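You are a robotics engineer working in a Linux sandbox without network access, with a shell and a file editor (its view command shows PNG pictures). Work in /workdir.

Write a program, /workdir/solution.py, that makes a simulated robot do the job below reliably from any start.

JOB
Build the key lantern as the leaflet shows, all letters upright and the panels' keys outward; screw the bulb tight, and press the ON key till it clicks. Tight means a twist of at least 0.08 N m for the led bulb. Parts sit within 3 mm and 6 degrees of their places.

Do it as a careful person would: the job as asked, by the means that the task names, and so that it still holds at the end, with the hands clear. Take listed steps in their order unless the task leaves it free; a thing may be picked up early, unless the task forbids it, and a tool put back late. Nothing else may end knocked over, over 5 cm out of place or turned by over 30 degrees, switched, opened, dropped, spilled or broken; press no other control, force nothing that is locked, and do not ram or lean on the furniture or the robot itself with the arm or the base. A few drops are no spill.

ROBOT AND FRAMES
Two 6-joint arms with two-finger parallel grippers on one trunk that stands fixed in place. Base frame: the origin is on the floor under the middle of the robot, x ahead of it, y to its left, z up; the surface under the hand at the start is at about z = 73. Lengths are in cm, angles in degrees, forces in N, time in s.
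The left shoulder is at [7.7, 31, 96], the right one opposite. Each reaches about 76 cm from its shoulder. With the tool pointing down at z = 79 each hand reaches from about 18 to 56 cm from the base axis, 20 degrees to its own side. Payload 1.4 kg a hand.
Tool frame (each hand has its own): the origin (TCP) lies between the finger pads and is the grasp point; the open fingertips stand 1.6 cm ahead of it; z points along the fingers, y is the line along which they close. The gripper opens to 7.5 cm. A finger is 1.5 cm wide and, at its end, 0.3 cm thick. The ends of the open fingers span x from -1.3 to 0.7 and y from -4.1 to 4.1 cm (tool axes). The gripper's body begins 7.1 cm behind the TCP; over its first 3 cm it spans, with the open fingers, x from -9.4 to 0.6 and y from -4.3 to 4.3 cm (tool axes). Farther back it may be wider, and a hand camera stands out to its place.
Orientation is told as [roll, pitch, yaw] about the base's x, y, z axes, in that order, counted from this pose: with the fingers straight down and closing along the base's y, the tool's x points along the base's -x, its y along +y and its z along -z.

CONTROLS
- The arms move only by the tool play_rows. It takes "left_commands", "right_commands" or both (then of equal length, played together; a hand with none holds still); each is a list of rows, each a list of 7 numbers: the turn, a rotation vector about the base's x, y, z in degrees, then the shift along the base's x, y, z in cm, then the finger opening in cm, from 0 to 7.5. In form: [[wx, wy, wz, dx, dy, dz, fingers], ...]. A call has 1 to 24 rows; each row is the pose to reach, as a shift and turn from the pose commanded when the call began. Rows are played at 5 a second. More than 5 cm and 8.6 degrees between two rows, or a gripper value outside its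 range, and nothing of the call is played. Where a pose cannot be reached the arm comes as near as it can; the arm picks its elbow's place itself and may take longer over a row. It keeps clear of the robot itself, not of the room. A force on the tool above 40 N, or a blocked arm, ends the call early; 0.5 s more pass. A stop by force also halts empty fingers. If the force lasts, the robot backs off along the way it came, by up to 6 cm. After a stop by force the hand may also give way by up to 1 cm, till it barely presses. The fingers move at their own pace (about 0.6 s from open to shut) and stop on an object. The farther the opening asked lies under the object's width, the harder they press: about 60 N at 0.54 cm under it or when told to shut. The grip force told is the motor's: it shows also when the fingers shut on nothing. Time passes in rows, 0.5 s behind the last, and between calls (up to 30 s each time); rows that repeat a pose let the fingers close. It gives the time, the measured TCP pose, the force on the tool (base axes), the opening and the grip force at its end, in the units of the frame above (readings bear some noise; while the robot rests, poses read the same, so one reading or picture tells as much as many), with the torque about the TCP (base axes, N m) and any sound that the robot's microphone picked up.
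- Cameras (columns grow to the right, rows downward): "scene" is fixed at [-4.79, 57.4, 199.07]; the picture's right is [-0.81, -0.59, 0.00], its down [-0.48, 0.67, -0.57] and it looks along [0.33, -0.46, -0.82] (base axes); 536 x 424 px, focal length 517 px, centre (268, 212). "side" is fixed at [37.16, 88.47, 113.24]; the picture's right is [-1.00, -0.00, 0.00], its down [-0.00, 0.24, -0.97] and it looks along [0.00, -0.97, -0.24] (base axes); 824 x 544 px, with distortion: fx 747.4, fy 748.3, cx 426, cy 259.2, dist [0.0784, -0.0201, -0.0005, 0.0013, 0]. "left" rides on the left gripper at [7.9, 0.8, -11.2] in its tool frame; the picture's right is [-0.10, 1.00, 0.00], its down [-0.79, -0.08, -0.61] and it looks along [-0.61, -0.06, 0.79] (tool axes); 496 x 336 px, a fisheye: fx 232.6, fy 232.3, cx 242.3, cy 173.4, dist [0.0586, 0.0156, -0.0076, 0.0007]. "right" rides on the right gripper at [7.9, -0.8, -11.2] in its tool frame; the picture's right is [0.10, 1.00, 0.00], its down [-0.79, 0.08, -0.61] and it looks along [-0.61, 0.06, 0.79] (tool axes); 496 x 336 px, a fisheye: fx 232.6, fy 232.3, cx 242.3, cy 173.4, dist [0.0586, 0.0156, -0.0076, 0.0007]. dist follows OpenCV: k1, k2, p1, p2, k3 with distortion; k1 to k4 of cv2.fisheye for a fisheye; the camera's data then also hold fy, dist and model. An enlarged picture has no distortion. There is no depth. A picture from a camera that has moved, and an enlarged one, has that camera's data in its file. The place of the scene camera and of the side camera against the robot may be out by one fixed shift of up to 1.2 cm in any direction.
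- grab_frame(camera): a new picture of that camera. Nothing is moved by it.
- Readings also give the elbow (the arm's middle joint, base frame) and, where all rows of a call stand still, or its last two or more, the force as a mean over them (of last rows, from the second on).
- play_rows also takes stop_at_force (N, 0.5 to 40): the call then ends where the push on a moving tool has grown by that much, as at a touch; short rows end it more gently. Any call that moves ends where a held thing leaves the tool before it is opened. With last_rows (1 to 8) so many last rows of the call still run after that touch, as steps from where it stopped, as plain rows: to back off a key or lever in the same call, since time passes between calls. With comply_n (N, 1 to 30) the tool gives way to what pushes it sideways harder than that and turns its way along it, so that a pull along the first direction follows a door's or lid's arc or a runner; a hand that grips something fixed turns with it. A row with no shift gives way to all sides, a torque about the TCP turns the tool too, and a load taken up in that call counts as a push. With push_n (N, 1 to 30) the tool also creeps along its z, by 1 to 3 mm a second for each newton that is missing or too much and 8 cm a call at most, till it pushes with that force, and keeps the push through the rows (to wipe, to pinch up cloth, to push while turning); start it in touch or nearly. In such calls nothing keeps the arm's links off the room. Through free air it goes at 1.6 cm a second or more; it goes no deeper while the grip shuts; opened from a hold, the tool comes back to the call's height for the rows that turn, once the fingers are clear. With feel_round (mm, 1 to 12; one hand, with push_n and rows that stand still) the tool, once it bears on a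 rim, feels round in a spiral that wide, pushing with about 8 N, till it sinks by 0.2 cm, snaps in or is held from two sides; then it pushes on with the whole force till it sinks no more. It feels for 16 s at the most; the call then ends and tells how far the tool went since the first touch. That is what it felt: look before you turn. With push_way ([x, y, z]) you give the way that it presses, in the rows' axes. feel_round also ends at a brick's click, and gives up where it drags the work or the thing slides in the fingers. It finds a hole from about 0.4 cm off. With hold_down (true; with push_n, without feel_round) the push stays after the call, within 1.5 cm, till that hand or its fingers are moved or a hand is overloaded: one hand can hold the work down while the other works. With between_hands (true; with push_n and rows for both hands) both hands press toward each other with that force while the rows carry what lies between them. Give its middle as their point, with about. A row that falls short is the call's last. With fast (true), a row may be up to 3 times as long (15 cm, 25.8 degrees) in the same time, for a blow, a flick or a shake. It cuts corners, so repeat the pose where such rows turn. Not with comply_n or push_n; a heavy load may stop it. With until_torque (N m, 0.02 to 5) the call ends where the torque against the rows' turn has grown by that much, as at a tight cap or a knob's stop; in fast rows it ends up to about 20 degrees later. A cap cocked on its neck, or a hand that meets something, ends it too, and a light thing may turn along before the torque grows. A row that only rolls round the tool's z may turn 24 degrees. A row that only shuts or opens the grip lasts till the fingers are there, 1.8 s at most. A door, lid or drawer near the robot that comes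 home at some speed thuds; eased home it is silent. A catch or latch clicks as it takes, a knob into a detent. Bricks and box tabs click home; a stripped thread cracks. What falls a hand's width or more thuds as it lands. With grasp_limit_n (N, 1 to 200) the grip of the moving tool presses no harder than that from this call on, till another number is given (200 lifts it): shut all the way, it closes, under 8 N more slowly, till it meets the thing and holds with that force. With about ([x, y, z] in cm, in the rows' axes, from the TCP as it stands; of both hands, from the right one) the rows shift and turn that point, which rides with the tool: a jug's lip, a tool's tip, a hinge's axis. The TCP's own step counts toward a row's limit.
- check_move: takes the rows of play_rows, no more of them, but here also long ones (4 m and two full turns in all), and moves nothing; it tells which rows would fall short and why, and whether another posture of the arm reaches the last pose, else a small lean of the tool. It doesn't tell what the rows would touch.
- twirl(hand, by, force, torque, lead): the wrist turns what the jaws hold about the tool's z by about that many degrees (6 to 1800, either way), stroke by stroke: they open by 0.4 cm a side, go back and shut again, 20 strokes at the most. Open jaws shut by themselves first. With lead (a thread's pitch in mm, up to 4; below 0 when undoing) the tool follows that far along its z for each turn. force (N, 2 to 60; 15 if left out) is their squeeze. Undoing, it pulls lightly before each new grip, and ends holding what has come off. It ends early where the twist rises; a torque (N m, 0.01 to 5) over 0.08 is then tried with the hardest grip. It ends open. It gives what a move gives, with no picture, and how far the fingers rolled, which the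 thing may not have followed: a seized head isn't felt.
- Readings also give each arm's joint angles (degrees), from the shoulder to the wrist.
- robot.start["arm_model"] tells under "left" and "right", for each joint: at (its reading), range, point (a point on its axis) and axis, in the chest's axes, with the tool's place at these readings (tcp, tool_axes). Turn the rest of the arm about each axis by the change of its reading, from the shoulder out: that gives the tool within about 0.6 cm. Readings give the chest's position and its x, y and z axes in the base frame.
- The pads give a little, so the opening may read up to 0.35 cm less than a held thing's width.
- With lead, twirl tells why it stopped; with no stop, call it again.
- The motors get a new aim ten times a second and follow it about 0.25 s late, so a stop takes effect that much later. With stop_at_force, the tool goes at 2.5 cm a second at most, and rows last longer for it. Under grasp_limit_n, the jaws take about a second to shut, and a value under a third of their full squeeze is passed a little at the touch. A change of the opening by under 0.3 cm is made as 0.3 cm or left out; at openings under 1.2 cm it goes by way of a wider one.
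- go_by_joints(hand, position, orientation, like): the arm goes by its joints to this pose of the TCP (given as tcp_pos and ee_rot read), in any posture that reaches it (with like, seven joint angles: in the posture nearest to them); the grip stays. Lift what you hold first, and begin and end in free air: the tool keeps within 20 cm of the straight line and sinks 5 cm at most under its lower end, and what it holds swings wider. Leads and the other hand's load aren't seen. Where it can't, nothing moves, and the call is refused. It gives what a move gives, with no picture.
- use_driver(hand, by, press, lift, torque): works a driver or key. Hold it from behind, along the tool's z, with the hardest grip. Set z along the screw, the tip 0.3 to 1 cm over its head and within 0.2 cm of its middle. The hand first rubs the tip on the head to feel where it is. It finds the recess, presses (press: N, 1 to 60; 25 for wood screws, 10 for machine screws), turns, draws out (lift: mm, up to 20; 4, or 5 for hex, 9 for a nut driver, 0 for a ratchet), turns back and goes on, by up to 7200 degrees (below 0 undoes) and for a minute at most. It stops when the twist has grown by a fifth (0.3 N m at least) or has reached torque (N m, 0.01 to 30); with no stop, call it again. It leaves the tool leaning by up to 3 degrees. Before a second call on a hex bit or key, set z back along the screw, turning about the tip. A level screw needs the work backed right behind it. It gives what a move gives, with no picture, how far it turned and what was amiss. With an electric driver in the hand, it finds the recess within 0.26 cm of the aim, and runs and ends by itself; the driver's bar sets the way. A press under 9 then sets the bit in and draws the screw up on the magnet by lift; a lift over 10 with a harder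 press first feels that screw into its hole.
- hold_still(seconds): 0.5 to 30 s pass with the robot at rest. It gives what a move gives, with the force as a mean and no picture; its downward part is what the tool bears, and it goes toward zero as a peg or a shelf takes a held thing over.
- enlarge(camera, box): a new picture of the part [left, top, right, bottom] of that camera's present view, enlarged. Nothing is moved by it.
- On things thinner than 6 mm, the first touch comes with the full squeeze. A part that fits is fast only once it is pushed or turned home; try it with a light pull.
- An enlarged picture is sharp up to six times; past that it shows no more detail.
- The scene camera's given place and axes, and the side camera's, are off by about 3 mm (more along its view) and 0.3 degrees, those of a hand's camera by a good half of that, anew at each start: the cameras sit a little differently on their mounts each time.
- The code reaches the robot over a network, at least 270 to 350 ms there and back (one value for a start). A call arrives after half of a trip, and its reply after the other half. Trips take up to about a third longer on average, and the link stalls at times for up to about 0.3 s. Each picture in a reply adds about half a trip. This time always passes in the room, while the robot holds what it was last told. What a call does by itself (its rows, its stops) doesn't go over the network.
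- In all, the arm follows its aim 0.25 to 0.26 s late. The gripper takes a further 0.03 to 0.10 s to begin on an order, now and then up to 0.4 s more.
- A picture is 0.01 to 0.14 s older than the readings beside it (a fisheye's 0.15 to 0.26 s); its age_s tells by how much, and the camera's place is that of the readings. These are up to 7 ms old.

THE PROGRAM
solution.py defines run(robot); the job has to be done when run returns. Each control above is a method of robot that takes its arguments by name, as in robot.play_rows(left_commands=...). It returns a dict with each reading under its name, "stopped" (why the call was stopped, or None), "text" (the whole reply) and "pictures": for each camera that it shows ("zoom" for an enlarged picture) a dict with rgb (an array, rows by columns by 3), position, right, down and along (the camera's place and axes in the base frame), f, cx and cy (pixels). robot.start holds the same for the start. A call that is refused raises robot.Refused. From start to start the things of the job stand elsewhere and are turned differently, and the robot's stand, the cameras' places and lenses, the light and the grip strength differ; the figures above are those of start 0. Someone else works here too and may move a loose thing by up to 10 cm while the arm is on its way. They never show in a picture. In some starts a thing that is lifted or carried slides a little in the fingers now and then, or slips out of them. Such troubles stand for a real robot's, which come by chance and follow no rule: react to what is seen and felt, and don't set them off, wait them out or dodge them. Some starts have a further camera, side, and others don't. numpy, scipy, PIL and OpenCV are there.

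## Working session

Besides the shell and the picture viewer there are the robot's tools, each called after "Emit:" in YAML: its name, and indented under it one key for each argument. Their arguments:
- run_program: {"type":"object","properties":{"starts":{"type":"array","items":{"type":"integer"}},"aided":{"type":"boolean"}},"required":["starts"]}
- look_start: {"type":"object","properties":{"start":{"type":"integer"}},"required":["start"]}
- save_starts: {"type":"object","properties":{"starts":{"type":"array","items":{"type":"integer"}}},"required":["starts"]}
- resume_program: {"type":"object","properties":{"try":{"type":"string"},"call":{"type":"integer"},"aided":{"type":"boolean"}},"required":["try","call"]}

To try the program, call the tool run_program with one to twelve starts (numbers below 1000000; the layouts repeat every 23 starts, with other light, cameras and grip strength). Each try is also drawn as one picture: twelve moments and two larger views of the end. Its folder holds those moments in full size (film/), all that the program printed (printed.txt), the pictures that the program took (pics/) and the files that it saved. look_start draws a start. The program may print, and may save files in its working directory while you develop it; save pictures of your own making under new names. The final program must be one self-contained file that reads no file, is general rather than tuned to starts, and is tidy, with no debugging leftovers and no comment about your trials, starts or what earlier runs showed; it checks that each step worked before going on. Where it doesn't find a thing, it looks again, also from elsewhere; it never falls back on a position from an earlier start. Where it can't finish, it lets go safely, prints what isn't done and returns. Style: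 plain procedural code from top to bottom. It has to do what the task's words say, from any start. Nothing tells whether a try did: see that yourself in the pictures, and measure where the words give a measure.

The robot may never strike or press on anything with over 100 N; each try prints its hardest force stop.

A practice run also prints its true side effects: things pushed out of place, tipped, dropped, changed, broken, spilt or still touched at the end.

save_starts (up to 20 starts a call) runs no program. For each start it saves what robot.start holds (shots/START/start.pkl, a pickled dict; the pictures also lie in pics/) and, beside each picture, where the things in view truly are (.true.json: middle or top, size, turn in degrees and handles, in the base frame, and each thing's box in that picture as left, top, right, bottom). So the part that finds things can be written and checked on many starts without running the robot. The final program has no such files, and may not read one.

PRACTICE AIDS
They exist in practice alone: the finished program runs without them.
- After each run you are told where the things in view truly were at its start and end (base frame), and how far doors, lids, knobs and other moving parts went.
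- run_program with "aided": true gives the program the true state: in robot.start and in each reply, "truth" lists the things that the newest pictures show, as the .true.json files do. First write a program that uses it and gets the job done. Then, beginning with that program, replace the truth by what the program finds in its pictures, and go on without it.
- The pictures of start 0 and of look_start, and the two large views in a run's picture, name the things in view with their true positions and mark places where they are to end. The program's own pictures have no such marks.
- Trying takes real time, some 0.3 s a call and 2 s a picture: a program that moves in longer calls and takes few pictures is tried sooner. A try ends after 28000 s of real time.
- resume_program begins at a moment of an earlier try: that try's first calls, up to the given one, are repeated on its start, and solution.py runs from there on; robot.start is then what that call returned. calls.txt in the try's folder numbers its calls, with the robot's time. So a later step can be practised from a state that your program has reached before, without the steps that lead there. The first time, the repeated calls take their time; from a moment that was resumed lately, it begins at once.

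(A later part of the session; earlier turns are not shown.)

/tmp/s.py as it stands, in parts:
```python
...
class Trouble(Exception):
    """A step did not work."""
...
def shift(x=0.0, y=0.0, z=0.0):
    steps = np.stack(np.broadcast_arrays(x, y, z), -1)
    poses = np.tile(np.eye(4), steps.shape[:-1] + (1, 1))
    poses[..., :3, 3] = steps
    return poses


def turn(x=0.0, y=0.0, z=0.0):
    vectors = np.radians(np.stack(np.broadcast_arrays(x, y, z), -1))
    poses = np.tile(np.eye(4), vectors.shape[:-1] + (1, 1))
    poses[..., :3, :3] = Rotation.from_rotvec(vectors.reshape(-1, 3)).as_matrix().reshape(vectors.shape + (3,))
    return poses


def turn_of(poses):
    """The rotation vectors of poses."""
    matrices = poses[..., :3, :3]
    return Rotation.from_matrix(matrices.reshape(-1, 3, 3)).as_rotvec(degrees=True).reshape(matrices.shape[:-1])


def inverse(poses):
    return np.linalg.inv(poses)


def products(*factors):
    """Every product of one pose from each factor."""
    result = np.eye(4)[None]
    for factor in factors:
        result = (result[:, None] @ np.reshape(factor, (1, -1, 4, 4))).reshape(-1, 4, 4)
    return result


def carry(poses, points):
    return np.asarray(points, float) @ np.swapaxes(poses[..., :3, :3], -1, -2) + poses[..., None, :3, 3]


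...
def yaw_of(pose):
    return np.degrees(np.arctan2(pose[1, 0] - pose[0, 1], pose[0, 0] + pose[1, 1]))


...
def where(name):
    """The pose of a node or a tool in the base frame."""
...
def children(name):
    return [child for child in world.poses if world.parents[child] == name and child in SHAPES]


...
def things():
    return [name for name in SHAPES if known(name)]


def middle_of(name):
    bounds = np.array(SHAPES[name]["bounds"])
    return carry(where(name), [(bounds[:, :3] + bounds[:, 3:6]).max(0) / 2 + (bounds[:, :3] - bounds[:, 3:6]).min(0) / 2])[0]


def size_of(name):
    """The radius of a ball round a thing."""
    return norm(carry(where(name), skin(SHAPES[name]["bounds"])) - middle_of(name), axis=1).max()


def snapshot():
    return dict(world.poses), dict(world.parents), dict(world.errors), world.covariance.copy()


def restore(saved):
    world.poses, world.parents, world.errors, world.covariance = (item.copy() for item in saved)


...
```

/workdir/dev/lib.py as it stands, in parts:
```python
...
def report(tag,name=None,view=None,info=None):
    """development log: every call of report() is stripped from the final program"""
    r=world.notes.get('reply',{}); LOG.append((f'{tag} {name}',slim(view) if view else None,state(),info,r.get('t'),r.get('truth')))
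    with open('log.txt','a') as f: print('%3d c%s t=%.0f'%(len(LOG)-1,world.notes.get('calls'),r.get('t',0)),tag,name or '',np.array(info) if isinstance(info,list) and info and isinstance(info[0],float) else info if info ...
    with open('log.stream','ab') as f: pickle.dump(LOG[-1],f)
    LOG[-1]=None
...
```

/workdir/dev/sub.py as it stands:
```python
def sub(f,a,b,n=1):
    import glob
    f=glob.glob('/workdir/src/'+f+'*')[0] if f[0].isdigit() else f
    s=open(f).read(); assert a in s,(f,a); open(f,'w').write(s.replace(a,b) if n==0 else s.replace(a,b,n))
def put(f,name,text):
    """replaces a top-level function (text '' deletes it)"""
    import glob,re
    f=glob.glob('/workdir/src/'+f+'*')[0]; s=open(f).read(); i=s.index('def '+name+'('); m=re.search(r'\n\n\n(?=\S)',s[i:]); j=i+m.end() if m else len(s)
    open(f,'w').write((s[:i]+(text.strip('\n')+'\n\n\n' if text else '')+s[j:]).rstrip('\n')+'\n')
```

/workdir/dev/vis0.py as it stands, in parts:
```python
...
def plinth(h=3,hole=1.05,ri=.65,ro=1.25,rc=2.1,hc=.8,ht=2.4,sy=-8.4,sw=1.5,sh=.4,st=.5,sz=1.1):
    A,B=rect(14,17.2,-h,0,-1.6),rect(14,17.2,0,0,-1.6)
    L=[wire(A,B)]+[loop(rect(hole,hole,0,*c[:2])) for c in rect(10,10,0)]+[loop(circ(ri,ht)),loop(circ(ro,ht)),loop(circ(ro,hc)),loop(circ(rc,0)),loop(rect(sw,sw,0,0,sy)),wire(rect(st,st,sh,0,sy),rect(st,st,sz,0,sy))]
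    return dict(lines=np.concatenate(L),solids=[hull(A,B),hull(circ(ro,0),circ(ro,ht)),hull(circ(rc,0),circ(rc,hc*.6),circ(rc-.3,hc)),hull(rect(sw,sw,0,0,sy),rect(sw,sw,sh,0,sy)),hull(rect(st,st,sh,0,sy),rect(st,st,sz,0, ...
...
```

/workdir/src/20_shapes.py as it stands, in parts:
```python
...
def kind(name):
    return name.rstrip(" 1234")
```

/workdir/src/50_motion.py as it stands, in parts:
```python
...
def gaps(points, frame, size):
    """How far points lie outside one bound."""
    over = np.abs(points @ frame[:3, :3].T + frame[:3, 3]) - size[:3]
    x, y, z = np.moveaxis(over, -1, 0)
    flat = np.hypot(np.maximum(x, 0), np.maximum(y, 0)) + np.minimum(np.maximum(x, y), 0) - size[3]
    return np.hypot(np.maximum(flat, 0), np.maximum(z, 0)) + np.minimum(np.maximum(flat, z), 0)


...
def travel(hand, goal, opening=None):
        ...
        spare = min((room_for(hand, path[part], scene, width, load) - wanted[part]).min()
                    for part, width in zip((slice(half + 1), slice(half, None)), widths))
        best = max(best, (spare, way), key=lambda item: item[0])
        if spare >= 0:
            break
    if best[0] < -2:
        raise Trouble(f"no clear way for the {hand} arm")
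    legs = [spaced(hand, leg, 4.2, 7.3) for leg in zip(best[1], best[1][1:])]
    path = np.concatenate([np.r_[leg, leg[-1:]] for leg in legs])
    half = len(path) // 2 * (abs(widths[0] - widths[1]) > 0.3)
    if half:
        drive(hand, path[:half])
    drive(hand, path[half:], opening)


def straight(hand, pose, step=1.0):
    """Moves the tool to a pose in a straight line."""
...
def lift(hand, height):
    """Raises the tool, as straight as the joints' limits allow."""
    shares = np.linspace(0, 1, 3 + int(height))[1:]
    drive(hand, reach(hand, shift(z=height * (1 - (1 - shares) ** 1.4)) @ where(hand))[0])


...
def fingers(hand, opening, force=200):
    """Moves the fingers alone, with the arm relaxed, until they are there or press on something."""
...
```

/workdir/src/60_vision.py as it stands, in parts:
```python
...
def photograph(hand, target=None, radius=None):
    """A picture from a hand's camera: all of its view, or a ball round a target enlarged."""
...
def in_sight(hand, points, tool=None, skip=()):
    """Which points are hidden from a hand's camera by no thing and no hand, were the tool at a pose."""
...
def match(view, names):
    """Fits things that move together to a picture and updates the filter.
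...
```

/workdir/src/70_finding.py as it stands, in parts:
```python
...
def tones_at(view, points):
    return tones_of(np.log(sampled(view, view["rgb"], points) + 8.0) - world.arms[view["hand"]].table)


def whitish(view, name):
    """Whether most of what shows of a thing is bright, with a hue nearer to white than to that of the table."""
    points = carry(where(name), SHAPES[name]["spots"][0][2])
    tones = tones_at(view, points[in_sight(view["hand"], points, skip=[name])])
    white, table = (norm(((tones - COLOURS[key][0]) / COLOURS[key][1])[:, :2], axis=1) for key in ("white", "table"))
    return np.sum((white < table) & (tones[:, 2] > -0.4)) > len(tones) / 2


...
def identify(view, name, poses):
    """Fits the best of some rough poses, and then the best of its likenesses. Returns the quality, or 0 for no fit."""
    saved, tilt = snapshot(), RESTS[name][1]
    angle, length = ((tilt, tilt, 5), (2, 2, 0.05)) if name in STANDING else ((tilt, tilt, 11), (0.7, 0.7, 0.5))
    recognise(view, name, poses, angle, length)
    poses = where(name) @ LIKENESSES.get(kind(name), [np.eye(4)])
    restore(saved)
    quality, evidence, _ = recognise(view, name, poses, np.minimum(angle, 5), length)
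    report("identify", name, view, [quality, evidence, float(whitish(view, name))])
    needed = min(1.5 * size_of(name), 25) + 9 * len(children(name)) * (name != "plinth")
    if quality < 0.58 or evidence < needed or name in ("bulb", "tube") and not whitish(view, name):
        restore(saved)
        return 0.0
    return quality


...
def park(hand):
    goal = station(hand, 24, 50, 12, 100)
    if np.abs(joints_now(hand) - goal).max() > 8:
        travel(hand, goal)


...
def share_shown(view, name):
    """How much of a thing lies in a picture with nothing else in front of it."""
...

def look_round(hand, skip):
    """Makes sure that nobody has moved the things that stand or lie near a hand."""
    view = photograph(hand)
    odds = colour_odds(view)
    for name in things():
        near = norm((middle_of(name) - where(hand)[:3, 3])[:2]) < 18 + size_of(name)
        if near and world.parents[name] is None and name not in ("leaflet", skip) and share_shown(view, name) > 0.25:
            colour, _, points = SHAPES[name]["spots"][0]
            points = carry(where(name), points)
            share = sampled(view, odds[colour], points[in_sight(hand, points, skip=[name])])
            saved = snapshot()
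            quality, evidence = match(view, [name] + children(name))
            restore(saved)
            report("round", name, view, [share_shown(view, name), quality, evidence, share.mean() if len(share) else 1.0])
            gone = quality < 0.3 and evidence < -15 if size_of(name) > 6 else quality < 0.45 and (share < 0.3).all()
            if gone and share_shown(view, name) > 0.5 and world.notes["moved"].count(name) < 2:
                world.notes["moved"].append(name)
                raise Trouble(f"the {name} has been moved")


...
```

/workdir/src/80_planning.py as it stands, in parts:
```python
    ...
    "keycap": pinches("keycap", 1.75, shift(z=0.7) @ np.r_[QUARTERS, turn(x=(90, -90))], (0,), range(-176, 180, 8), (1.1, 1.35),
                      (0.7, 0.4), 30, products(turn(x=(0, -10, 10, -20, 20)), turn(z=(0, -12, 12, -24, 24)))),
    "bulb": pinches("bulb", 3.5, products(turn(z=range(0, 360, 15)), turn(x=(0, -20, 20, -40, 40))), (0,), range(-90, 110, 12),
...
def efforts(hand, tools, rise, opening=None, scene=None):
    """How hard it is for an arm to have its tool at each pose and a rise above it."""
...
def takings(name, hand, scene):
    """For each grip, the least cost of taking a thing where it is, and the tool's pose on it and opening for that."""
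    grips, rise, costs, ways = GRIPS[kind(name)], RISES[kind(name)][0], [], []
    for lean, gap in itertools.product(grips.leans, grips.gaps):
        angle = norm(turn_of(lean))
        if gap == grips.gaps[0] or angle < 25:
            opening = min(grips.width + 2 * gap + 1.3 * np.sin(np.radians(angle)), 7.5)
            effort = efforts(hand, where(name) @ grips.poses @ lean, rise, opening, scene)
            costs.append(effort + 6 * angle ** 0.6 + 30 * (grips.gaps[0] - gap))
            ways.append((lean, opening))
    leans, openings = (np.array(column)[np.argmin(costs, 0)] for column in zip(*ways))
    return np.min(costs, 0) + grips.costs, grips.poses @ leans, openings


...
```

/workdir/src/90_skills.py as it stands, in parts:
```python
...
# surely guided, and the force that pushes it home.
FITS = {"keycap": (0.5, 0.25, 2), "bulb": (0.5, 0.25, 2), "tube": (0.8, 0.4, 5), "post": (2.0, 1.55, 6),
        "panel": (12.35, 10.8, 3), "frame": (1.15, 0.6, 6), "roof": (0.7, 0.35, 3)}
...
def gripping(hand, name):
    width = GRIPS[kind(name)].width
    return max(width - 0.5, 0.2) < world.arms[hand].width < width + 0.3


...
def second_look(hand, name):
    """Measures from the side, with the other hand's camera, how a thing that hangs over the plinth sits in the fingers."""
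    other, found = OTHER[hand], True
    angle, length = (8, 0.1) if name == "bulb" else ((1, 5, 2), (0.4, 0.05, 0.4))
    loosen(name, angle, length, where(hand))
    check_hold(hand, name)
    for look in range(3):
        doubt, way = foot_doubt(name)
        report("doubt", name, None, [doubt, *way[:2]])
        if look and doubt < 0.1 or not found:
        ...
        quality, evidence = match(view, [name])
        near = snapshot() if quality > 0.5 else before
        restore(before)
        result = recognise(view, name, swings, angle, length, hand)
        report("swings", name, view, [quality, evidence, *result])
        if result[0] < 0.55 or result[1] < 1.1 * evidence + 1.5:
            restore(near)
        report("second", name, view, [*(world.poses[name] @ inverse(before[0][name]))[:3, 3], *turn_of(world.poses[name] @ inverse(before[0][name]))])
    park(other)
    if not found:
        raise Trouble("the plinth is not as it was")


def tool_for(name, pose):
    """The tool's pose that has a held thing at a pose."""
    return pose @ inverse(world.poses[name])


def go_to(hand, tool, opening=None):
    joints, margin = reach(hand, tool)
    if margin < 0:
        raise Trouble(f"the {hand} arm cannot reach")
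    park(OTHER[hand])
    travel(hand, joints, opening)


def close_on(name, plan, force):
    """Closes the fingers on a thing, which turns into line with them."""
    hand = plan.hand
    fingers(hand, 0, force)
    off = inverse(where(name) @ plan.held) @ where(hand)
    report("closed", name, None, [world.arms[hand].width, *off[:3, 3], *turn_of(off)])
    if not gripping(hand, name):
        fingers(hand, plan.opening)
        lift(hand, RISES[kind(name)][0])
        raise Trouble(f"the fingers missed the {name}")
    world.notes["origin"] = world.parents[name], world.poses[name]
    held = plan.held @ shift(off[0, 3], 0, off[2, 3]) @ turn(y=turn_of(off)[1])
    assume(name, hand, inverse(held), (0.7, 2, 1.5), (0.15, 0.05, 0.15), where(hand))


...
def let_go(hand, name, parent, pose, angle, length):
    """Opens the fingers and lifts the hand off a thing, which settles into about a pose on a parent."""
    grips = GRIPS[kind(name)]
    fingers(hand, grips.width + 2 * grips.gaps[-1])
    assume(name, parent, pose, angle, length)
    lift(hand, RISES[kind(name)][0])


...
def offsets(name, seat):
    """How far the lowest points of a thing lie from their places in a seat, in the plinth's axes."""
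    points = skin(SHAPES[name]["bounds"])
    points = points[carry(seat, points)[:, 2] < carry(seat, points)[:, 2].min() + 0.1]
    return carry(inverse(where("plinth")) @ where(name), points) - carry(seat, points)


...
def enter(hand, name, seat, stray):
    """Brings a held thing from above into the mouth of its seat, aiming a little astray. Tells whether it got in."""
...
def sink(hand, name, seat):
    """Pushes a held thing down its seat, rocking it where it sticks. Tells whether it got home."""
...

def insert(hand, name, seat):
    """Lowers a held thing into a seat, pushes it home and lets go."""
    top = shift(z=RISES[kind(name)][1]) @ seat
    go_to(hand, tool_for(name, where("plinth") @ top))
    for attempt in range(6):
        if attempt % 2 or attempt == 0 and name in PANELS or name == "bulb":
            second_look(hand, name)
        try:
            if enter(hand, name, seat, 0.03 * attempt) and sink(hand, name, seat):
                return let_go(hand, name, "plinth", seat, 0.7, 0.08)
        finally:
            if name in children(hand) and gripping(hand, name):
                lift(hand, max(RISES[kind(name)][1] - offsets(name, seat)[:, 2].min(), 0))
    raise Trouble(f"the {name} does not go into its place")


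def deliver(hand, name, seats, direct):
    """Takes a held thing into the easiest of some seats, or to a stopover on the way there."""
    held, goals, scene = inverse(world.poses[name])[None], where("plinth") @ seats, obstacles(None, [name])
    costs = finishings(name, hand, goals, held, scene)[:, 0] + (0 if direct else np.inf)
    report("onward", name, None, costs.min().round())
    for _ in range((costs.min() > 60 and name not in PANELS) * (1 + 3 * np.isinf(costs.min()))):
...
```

```bash
cd /workdir/dev; python3 k1.py 2>&1 | grep -E "^L(3|4|7|13|14|17|19) " > /tmp/before.txt; cat > /tmp/e.py <<'EOF'
from sub import *
sub('80','products(turn(x=(0, -10, 10, -20, 20)), turn(z=(0, -12, 12, -24, 24)))','products(turn(x=range(-21, 22, 7)), turn(z=range(-14, 15, 7)))')
sub('80','''        if gap == grips.gaps[0] or angle < 25:
            opening = min(grips.width + 2 * gap + 1.3 * np.sin(np.radians(angle)), 7.5)
            effort = efforts(hand, where(name) @ grips.poses @ lean, rise, opening, scene)
            costs.append(effort + 6 * angle ** 0.6 + 30 * (grips.gaps[0] - gap))
            ways.append((lean, opening))
''','''        opening = min(grips.width + 2 * gap + 1.3 * np.sin(np.radians(angle)), 7.5)
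        effort = efforts(hand, where(name) @ grips.poses @ lean, rise, opening, scene)
        costs.append(effort + 6 * angle ** 0.6 + 30 * (grips.gaps[0] - gap))
        ways.append((lean, opening))
''')
EOF
PYTHONPATH=. python3 /tmp/e.py; time python3 k1.py 2>&1 | grep -E "^L(3|4|7|13|14|17|19) " > /tmp/after.txt; cat /tmp/before.txt; echo; cat /tmp/after.txt
```

```text
L3 start141 [ 57.6 -32.8  74.5] err [ 0.1 -0.3 -0.1] tilt 3 right n=5 cost 54 lean 10 open 3.38 tilt 10
L4 start142 [ 57.3 -43.1  74. ] err [ 0.1 -0.6  0. ] tilt 34 right n=5 cost 66 lean 23 open 3.66 tilt 28
L4 start188 [ 57.1 -43.   74. ] err [-0.1 -0.5  0. ] tilt 33 right n=7 cost 67 lean 23 open 3.66 tilt 24
L4 start234 [ 57.4 -42.9  74. ] err [ 0.2 -0.4  0. ] tilt 33 right n=6 cost 69 lean 23 open 3.66 tilt 25
L7 start145 [ 58.6 -22.2  74.2] err [0.2 0.2 0. ] tilt 33 right n=3 cost 64 lean 0 open 2.55 tilt 52
L7 start237 [ 58.3 -23.   74.2] err [-0.1 -0.6  0. ] tilt 33
L13 start151 [ 56.1 -44.7  74.6] err [-0.1  0.4 -0. ] tilt 1 right n=8 cost 50 lean 10 open 3.38 tilt 9
L13 start174 [ 56.3 -45.4  74.6] err [ 0.1 -0.3 -0. ] tilt 2 right n=7 cost 57 lean 10 open 3.38 tilt 9
L14 start152 [ 59.6 -20.6  73.8] err [ 0.3 -0.1 -0.1] tilt 93 right n=1 cost 108 lean 31 open 3.82 tilt 25
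L14 start175 [ 59.5 -20.8  73.8] err [ 0.2 -0.3 -0.1] tilt 91 right n=3 cost 75 lean 10 open 3.38 tilt 20
L14 start244 [ 72.7 -13.4  74. ] err [13.4  7.1  0.1] tilt 79
L17 start155 [ 50.8 -25.4  74.6] err [ 0.8  0.5 -2.6] tilt 1 right n=5 cost 51 lean 0 open 2.55 tilt 33
L19 start180 [ 58.3 -55.4  74.5] err [ 0.6  0.  -0.1] tilt 2
L19 start249 [ 58.1 -55.7  74.6] err [ 0.4 -0.3 -0. ] tilt 2

L3 start141 [ 57.6 -32.8  74.5] err [ 0.1 -0.3 -0.1] tilt 3 right n=3 cost 55 lean 10 open 3.37 tilt 7
L4 start142 [ 57.3 -43.1  74. ] err [ 0.1 -0.6  0. ] tilt 34 right n=5 cost 69 lean 22 open 3.64 tilt 29
L4 start188 [ 57.1 -43.   74. ] err [-0.1 -0.5  0. ] tilt 33 right n=6 cost 69 lean 22 open 3.64 tilt 25
L4 start234 [ 57.4 -42.9  74. ] err [ 0.2 -0.4  0. ] tilt 33 right n=5 cost 71 lean 22 open 3.64 tilt 26
L7 start145 [ 58.6 -22.2  74.2] err [0.2 0.2 0. ] tilt 33 right n=2 cost 64 lean 0 open 2.55 tilt 52
L7 start237 [ 58.3 -23.   74.2] err [-0.1 -0.6  0. ] tilt 33 right n=1 cost 85 lean 7 open 2.71 tilt 42
L13 start151 [ 56.1 -44.7  74.6] err [-0.1  0.4 -0. ] tilt 1 right n=9 cost 53 lean 10 open 3.37 tilt 6
L13 start174 [ 56.3 -45.4  74.6] err [ 0.1 -0.3 -0. ] tilt 2 right n=8 cost 54 lean 10 open 3.37 tilt 11
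L14 start152 [ 59.6 -20.6  73.8] err [ 0.3 -0.1 -0.1] tilt 93 right n=3 cost 67 lean 7 open 3.31 tilt 21
L14 start175 [ 59.5 -20.8  73.8] err [ 0.2 -0.3 -0.1] tilt 91 right n=3 cost 62 lean 10 open 3.37 tilt 27
L14 start244 [ 72.7 -13.4  74. ] err [13.4  7.1  0.1] tilt 79
L17 start155 [ 50.8 -25.4  74.6] err [ 0.8  0.5 -2.6] tilt 1 right n=4 cost 51 lean 0 open 2.55 tilt 33
L19 start180 [ 58.3 -55.4  74.5] err [ 0.6  0.  -0.1] tilt 2 right n=1 cost 109 lean 25 open 3.10 tilt 36
L19 start249 [ 58.1 -55.7  74.6] err [ 0.4 -0.3 -0. ] tilt 2 right n=1 cost 110 lean 25 open 3.70 tilt 35
real	0m14.297s
user	0m14.535s
sys	0m0.104s
```

```bash
cd /workdir/dev; cat > /tmp/e.py <<'EOF'
from sub import *
sub('80','products(turn(x=range(-21, 22, 7)), turn(z=range(-14, 15, 7)))','products(turn(x=range(-21, 22, 7)), turn(z=range(-28, 29, 7)))')
sub('80','''        costs.append(effort + 6 * angle ** 0.6 + 30 * (grips.gaps[0] - gap))''',
'''        costs.append(effort + 6 * angle ** 0.6 + 2 * max(abs(yaw_of(lean)) - 15, 0) + 30 * (grips.gaps[0] - gap))''')
sub('50','''    path = np.concatenate([np.r_[leg, leg[-1:]] for leg in legs])
    half = len(path) // 2 * (abs(widths[0] - widths[1]) > 0.3)
''','''    path = np.concatenate([np.r_[leg, leg[-1:]] for leg in legs] + [[goal, goal]])
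    half = (len(path) - 2) // 2 * (abs(widths[0] - widths[1]) > 0.3)
''')
put('70','whitish','''
def rightly_coloured(view, name):
    """Whether enough of what shows of the keycap is red, or of a white thing bright and whiter than the table."""
    colour, _, points = SHAPES[name]["spots"][0]
    points = carry(where(name), points)
    tones = tones_at(view, points[in_sight(view["hand"], points, skip=[name])])
    if colour == "red":
        return np.sum(tones[:, 0] > 0.25) >= 0.4 * len(tones)
    white, table = (norm(((tones - COLOURS[key][0]) / COLOURS[key][1])[:, :2], axis=1) for key in ("white", "table"))
    return np.sum((white < table) & (tones[:, 2] > -0.4)) > len(tones) / 2
''')
sub('70','[quality, evidence, float(whitish(view, name))]','[quality, evidence, float(rightly_coloured(view, name))]')
sub('70','name in ("bulb", "tube") and not whitish(view, name)','name in ("keycap", "bulb", "tube") and not rightly_coloured(view, name)')
put('70','look_round','''
def look_round(hand, skip):
    """Makes sure that nobody has moved the things that stand or lie near a hand."""
    view = photograph(hand)
    for name in things():
        near = norm((middle_of(name) - where(hand)[:3, 3])[:2]) < 18 + size_of(name)
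        if near and world.parents[name] is None and name not in ("leaflet", skip) and share_shown(view, name) > 0.4:
            saved = snapshot()
            quality, evidence = match(view, [name] + children(name))
            restore(saved)
            report("round", name, view, [share_shown(view, name), quality, evidence])
            if quality < 0.35 and np.isfinite(evidence) and world.notes["moved"].count(name) < 2:
                world.notes["moved"].append(name)
                raise Trouble(f"the {name} has been moved")
''')
sub('90','"bulb": (0.5, 0.25, 2)','"bulb": (0.5, 0.3, 2)')
sub('90','''    """Measures from the side, with the other hand's camera, how a thing that hangs over the plinth sits in the fingers."""''',
'''    """Measures with the other hand's camera how a thing hangs over the plinth. Tells whether the plinth is in its place."""''')
sub('90','''    park(other)
    if not found:
        raise Trouble("the plinth is not as it was")
''','''    park(other)
    return found
''')
put('90','insert','''
def insert(hand, name, seat):
    """Lowers a held thing into a seat, pushes it home and lets go."""
    go_to(hand, tool_for(name, where("plinth") @ shift(z=RISES[kind(name)][1]) @ seat))
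    lowest = None
    for attempt in range(6):
        if (attempt % 2 or attempt == 0 and name in PANELS or name == "bulb") and not second_look(hand, name):
            if lowest is not None:  # the thing has caught in its seat, and the plinth hangs on it
                straight(hand, lowest, 0.5)
                let_go(hand, name, "plinth", seat, 0.7, 0.08)
            raise Trouble("the plinth is not as it was")
        try:
            if enter(hand, name, seat, 0.03 * attempt) and sink(hand, name, seat):
                return let_go(hand, name, "plinth", seat, 0.7, 0.08)
        finally:
            if name in children(hand) and gripping(hand, name):
                height = offsets(name, seat)[:, 2].min()
                lowest = where(hand) if height < FITS[kind(name)][1] + 0.1 else None
                lift(hand, max(RISES[kind(name)][1] - height, 0))
    raise Trouble(f"the {name} does not go into its place")
''')
sub('90','''    hand = plan.hand
    fingers(hand, 0, force)
''','''    hand = plan.hand
    if name == "keycap" and norm(turn_of(inverse(where(name) @ plan.held) @ where(hand))) > 12:
        fingers(hand, 0, 5)
    fingers(hand, 0, force)
''')
EOF
PYTHONPATH=. python3 /tmp/e.py; time python3 k1.py 2>&1 | grep -E "^L(3|4|7|13|14|17|19) "; grep -n whitish ../src/*
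```

```text
L3 start141 [ 57.6 -32.8  74.5] err [ 0.1 -0.3 -0.1] tilt 3 right n=8 cost 55 lean 10 open 3.37 tilt 7
L4 start142 [ 57.3 -43.1  74. ] err [ 0.1 -0.6  0. ] tilt 34 right n=8 cost 69 lean 22 open 3.64 tilt 29
L4 start188 [ 57.1 -43.   74. ] err [-0.1 -0.5  0. ] tilt 33 right n=7 cost 69 lean 22 open 3.64 tilt 25
L4 start234 [ 57.4 -42.9  74. ] err [ 0.2 -0.4  0. ] tilt 33 right n=7 cost 71 lean 22 open 3.64 tilt 26
L7 start145 [ 58.6 -22.2  74.2] err [0.2 0.2 0. ] tilt 33 right n=7 cost 64 lean 0 open 2.55 tilt 52
L7 start237 [ 58.3 -23.   74.2] err [-0.1 -0.6  0. ] tilt 33 right n=5 cost 85 lean 7 open 2.71 tilt 42
L13 start151 [ 56.1 -44.7  74.6] err [-0.1  0.4 -0. ] tilt 1 right n=11 cost 53 lean 10 open 3.37 tilt 6
L13 start174 [ 56.3 -45.4  74.6] err [ 0.1 -0.3 -0. ] tilt 2 right n=10 cost 54 lean 10 open 3.37 tilt 11
L14 start152 [ 59.6 -20.6  73.8] err [ 0.3 -0.1 -0.1] tilt 93 right n=3 cost 67 lean 7 open 3.31 tilt 21
L14 start175 [ 59.5 -20.8  73.8] err [ 0.2 -0.3 -0.1] tilt 91 right n=4 cost 62 lean 10 open 3.37 tilt 27
L14 start244 [ 72.7 -13.4  74. ] err [13.4  7.1  0.1] tilt 79
L17 start155 [ 50.8 -25.4  74.6] err [ 0.8  0.5 -2.6] tilt 1 right n=5 cost 51 lean 0 open 2.55 tilt 33
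L19 start180 [ 58.3 -55.4  74.5] err [ 0.6  0.  -0.1] tilt 2 right n=3 cost 105 lean 30 open 3.19 tilt 29
L19 start249 [ 58.1 -55.7  74.6] err [ 0.4 -0.3 -0. ] tilt 2 right n=4 cost 106 lean 30 open 3.19 tilt 29
real	0m26.129s
user	0m26.345s
sys	0m0.091s
```

```bash
cd /workdir; cp dev/main.py solution.py
python3 dev/build.py /tmp/s.py
```

```text
undefined set() lines 2194 long 12
```

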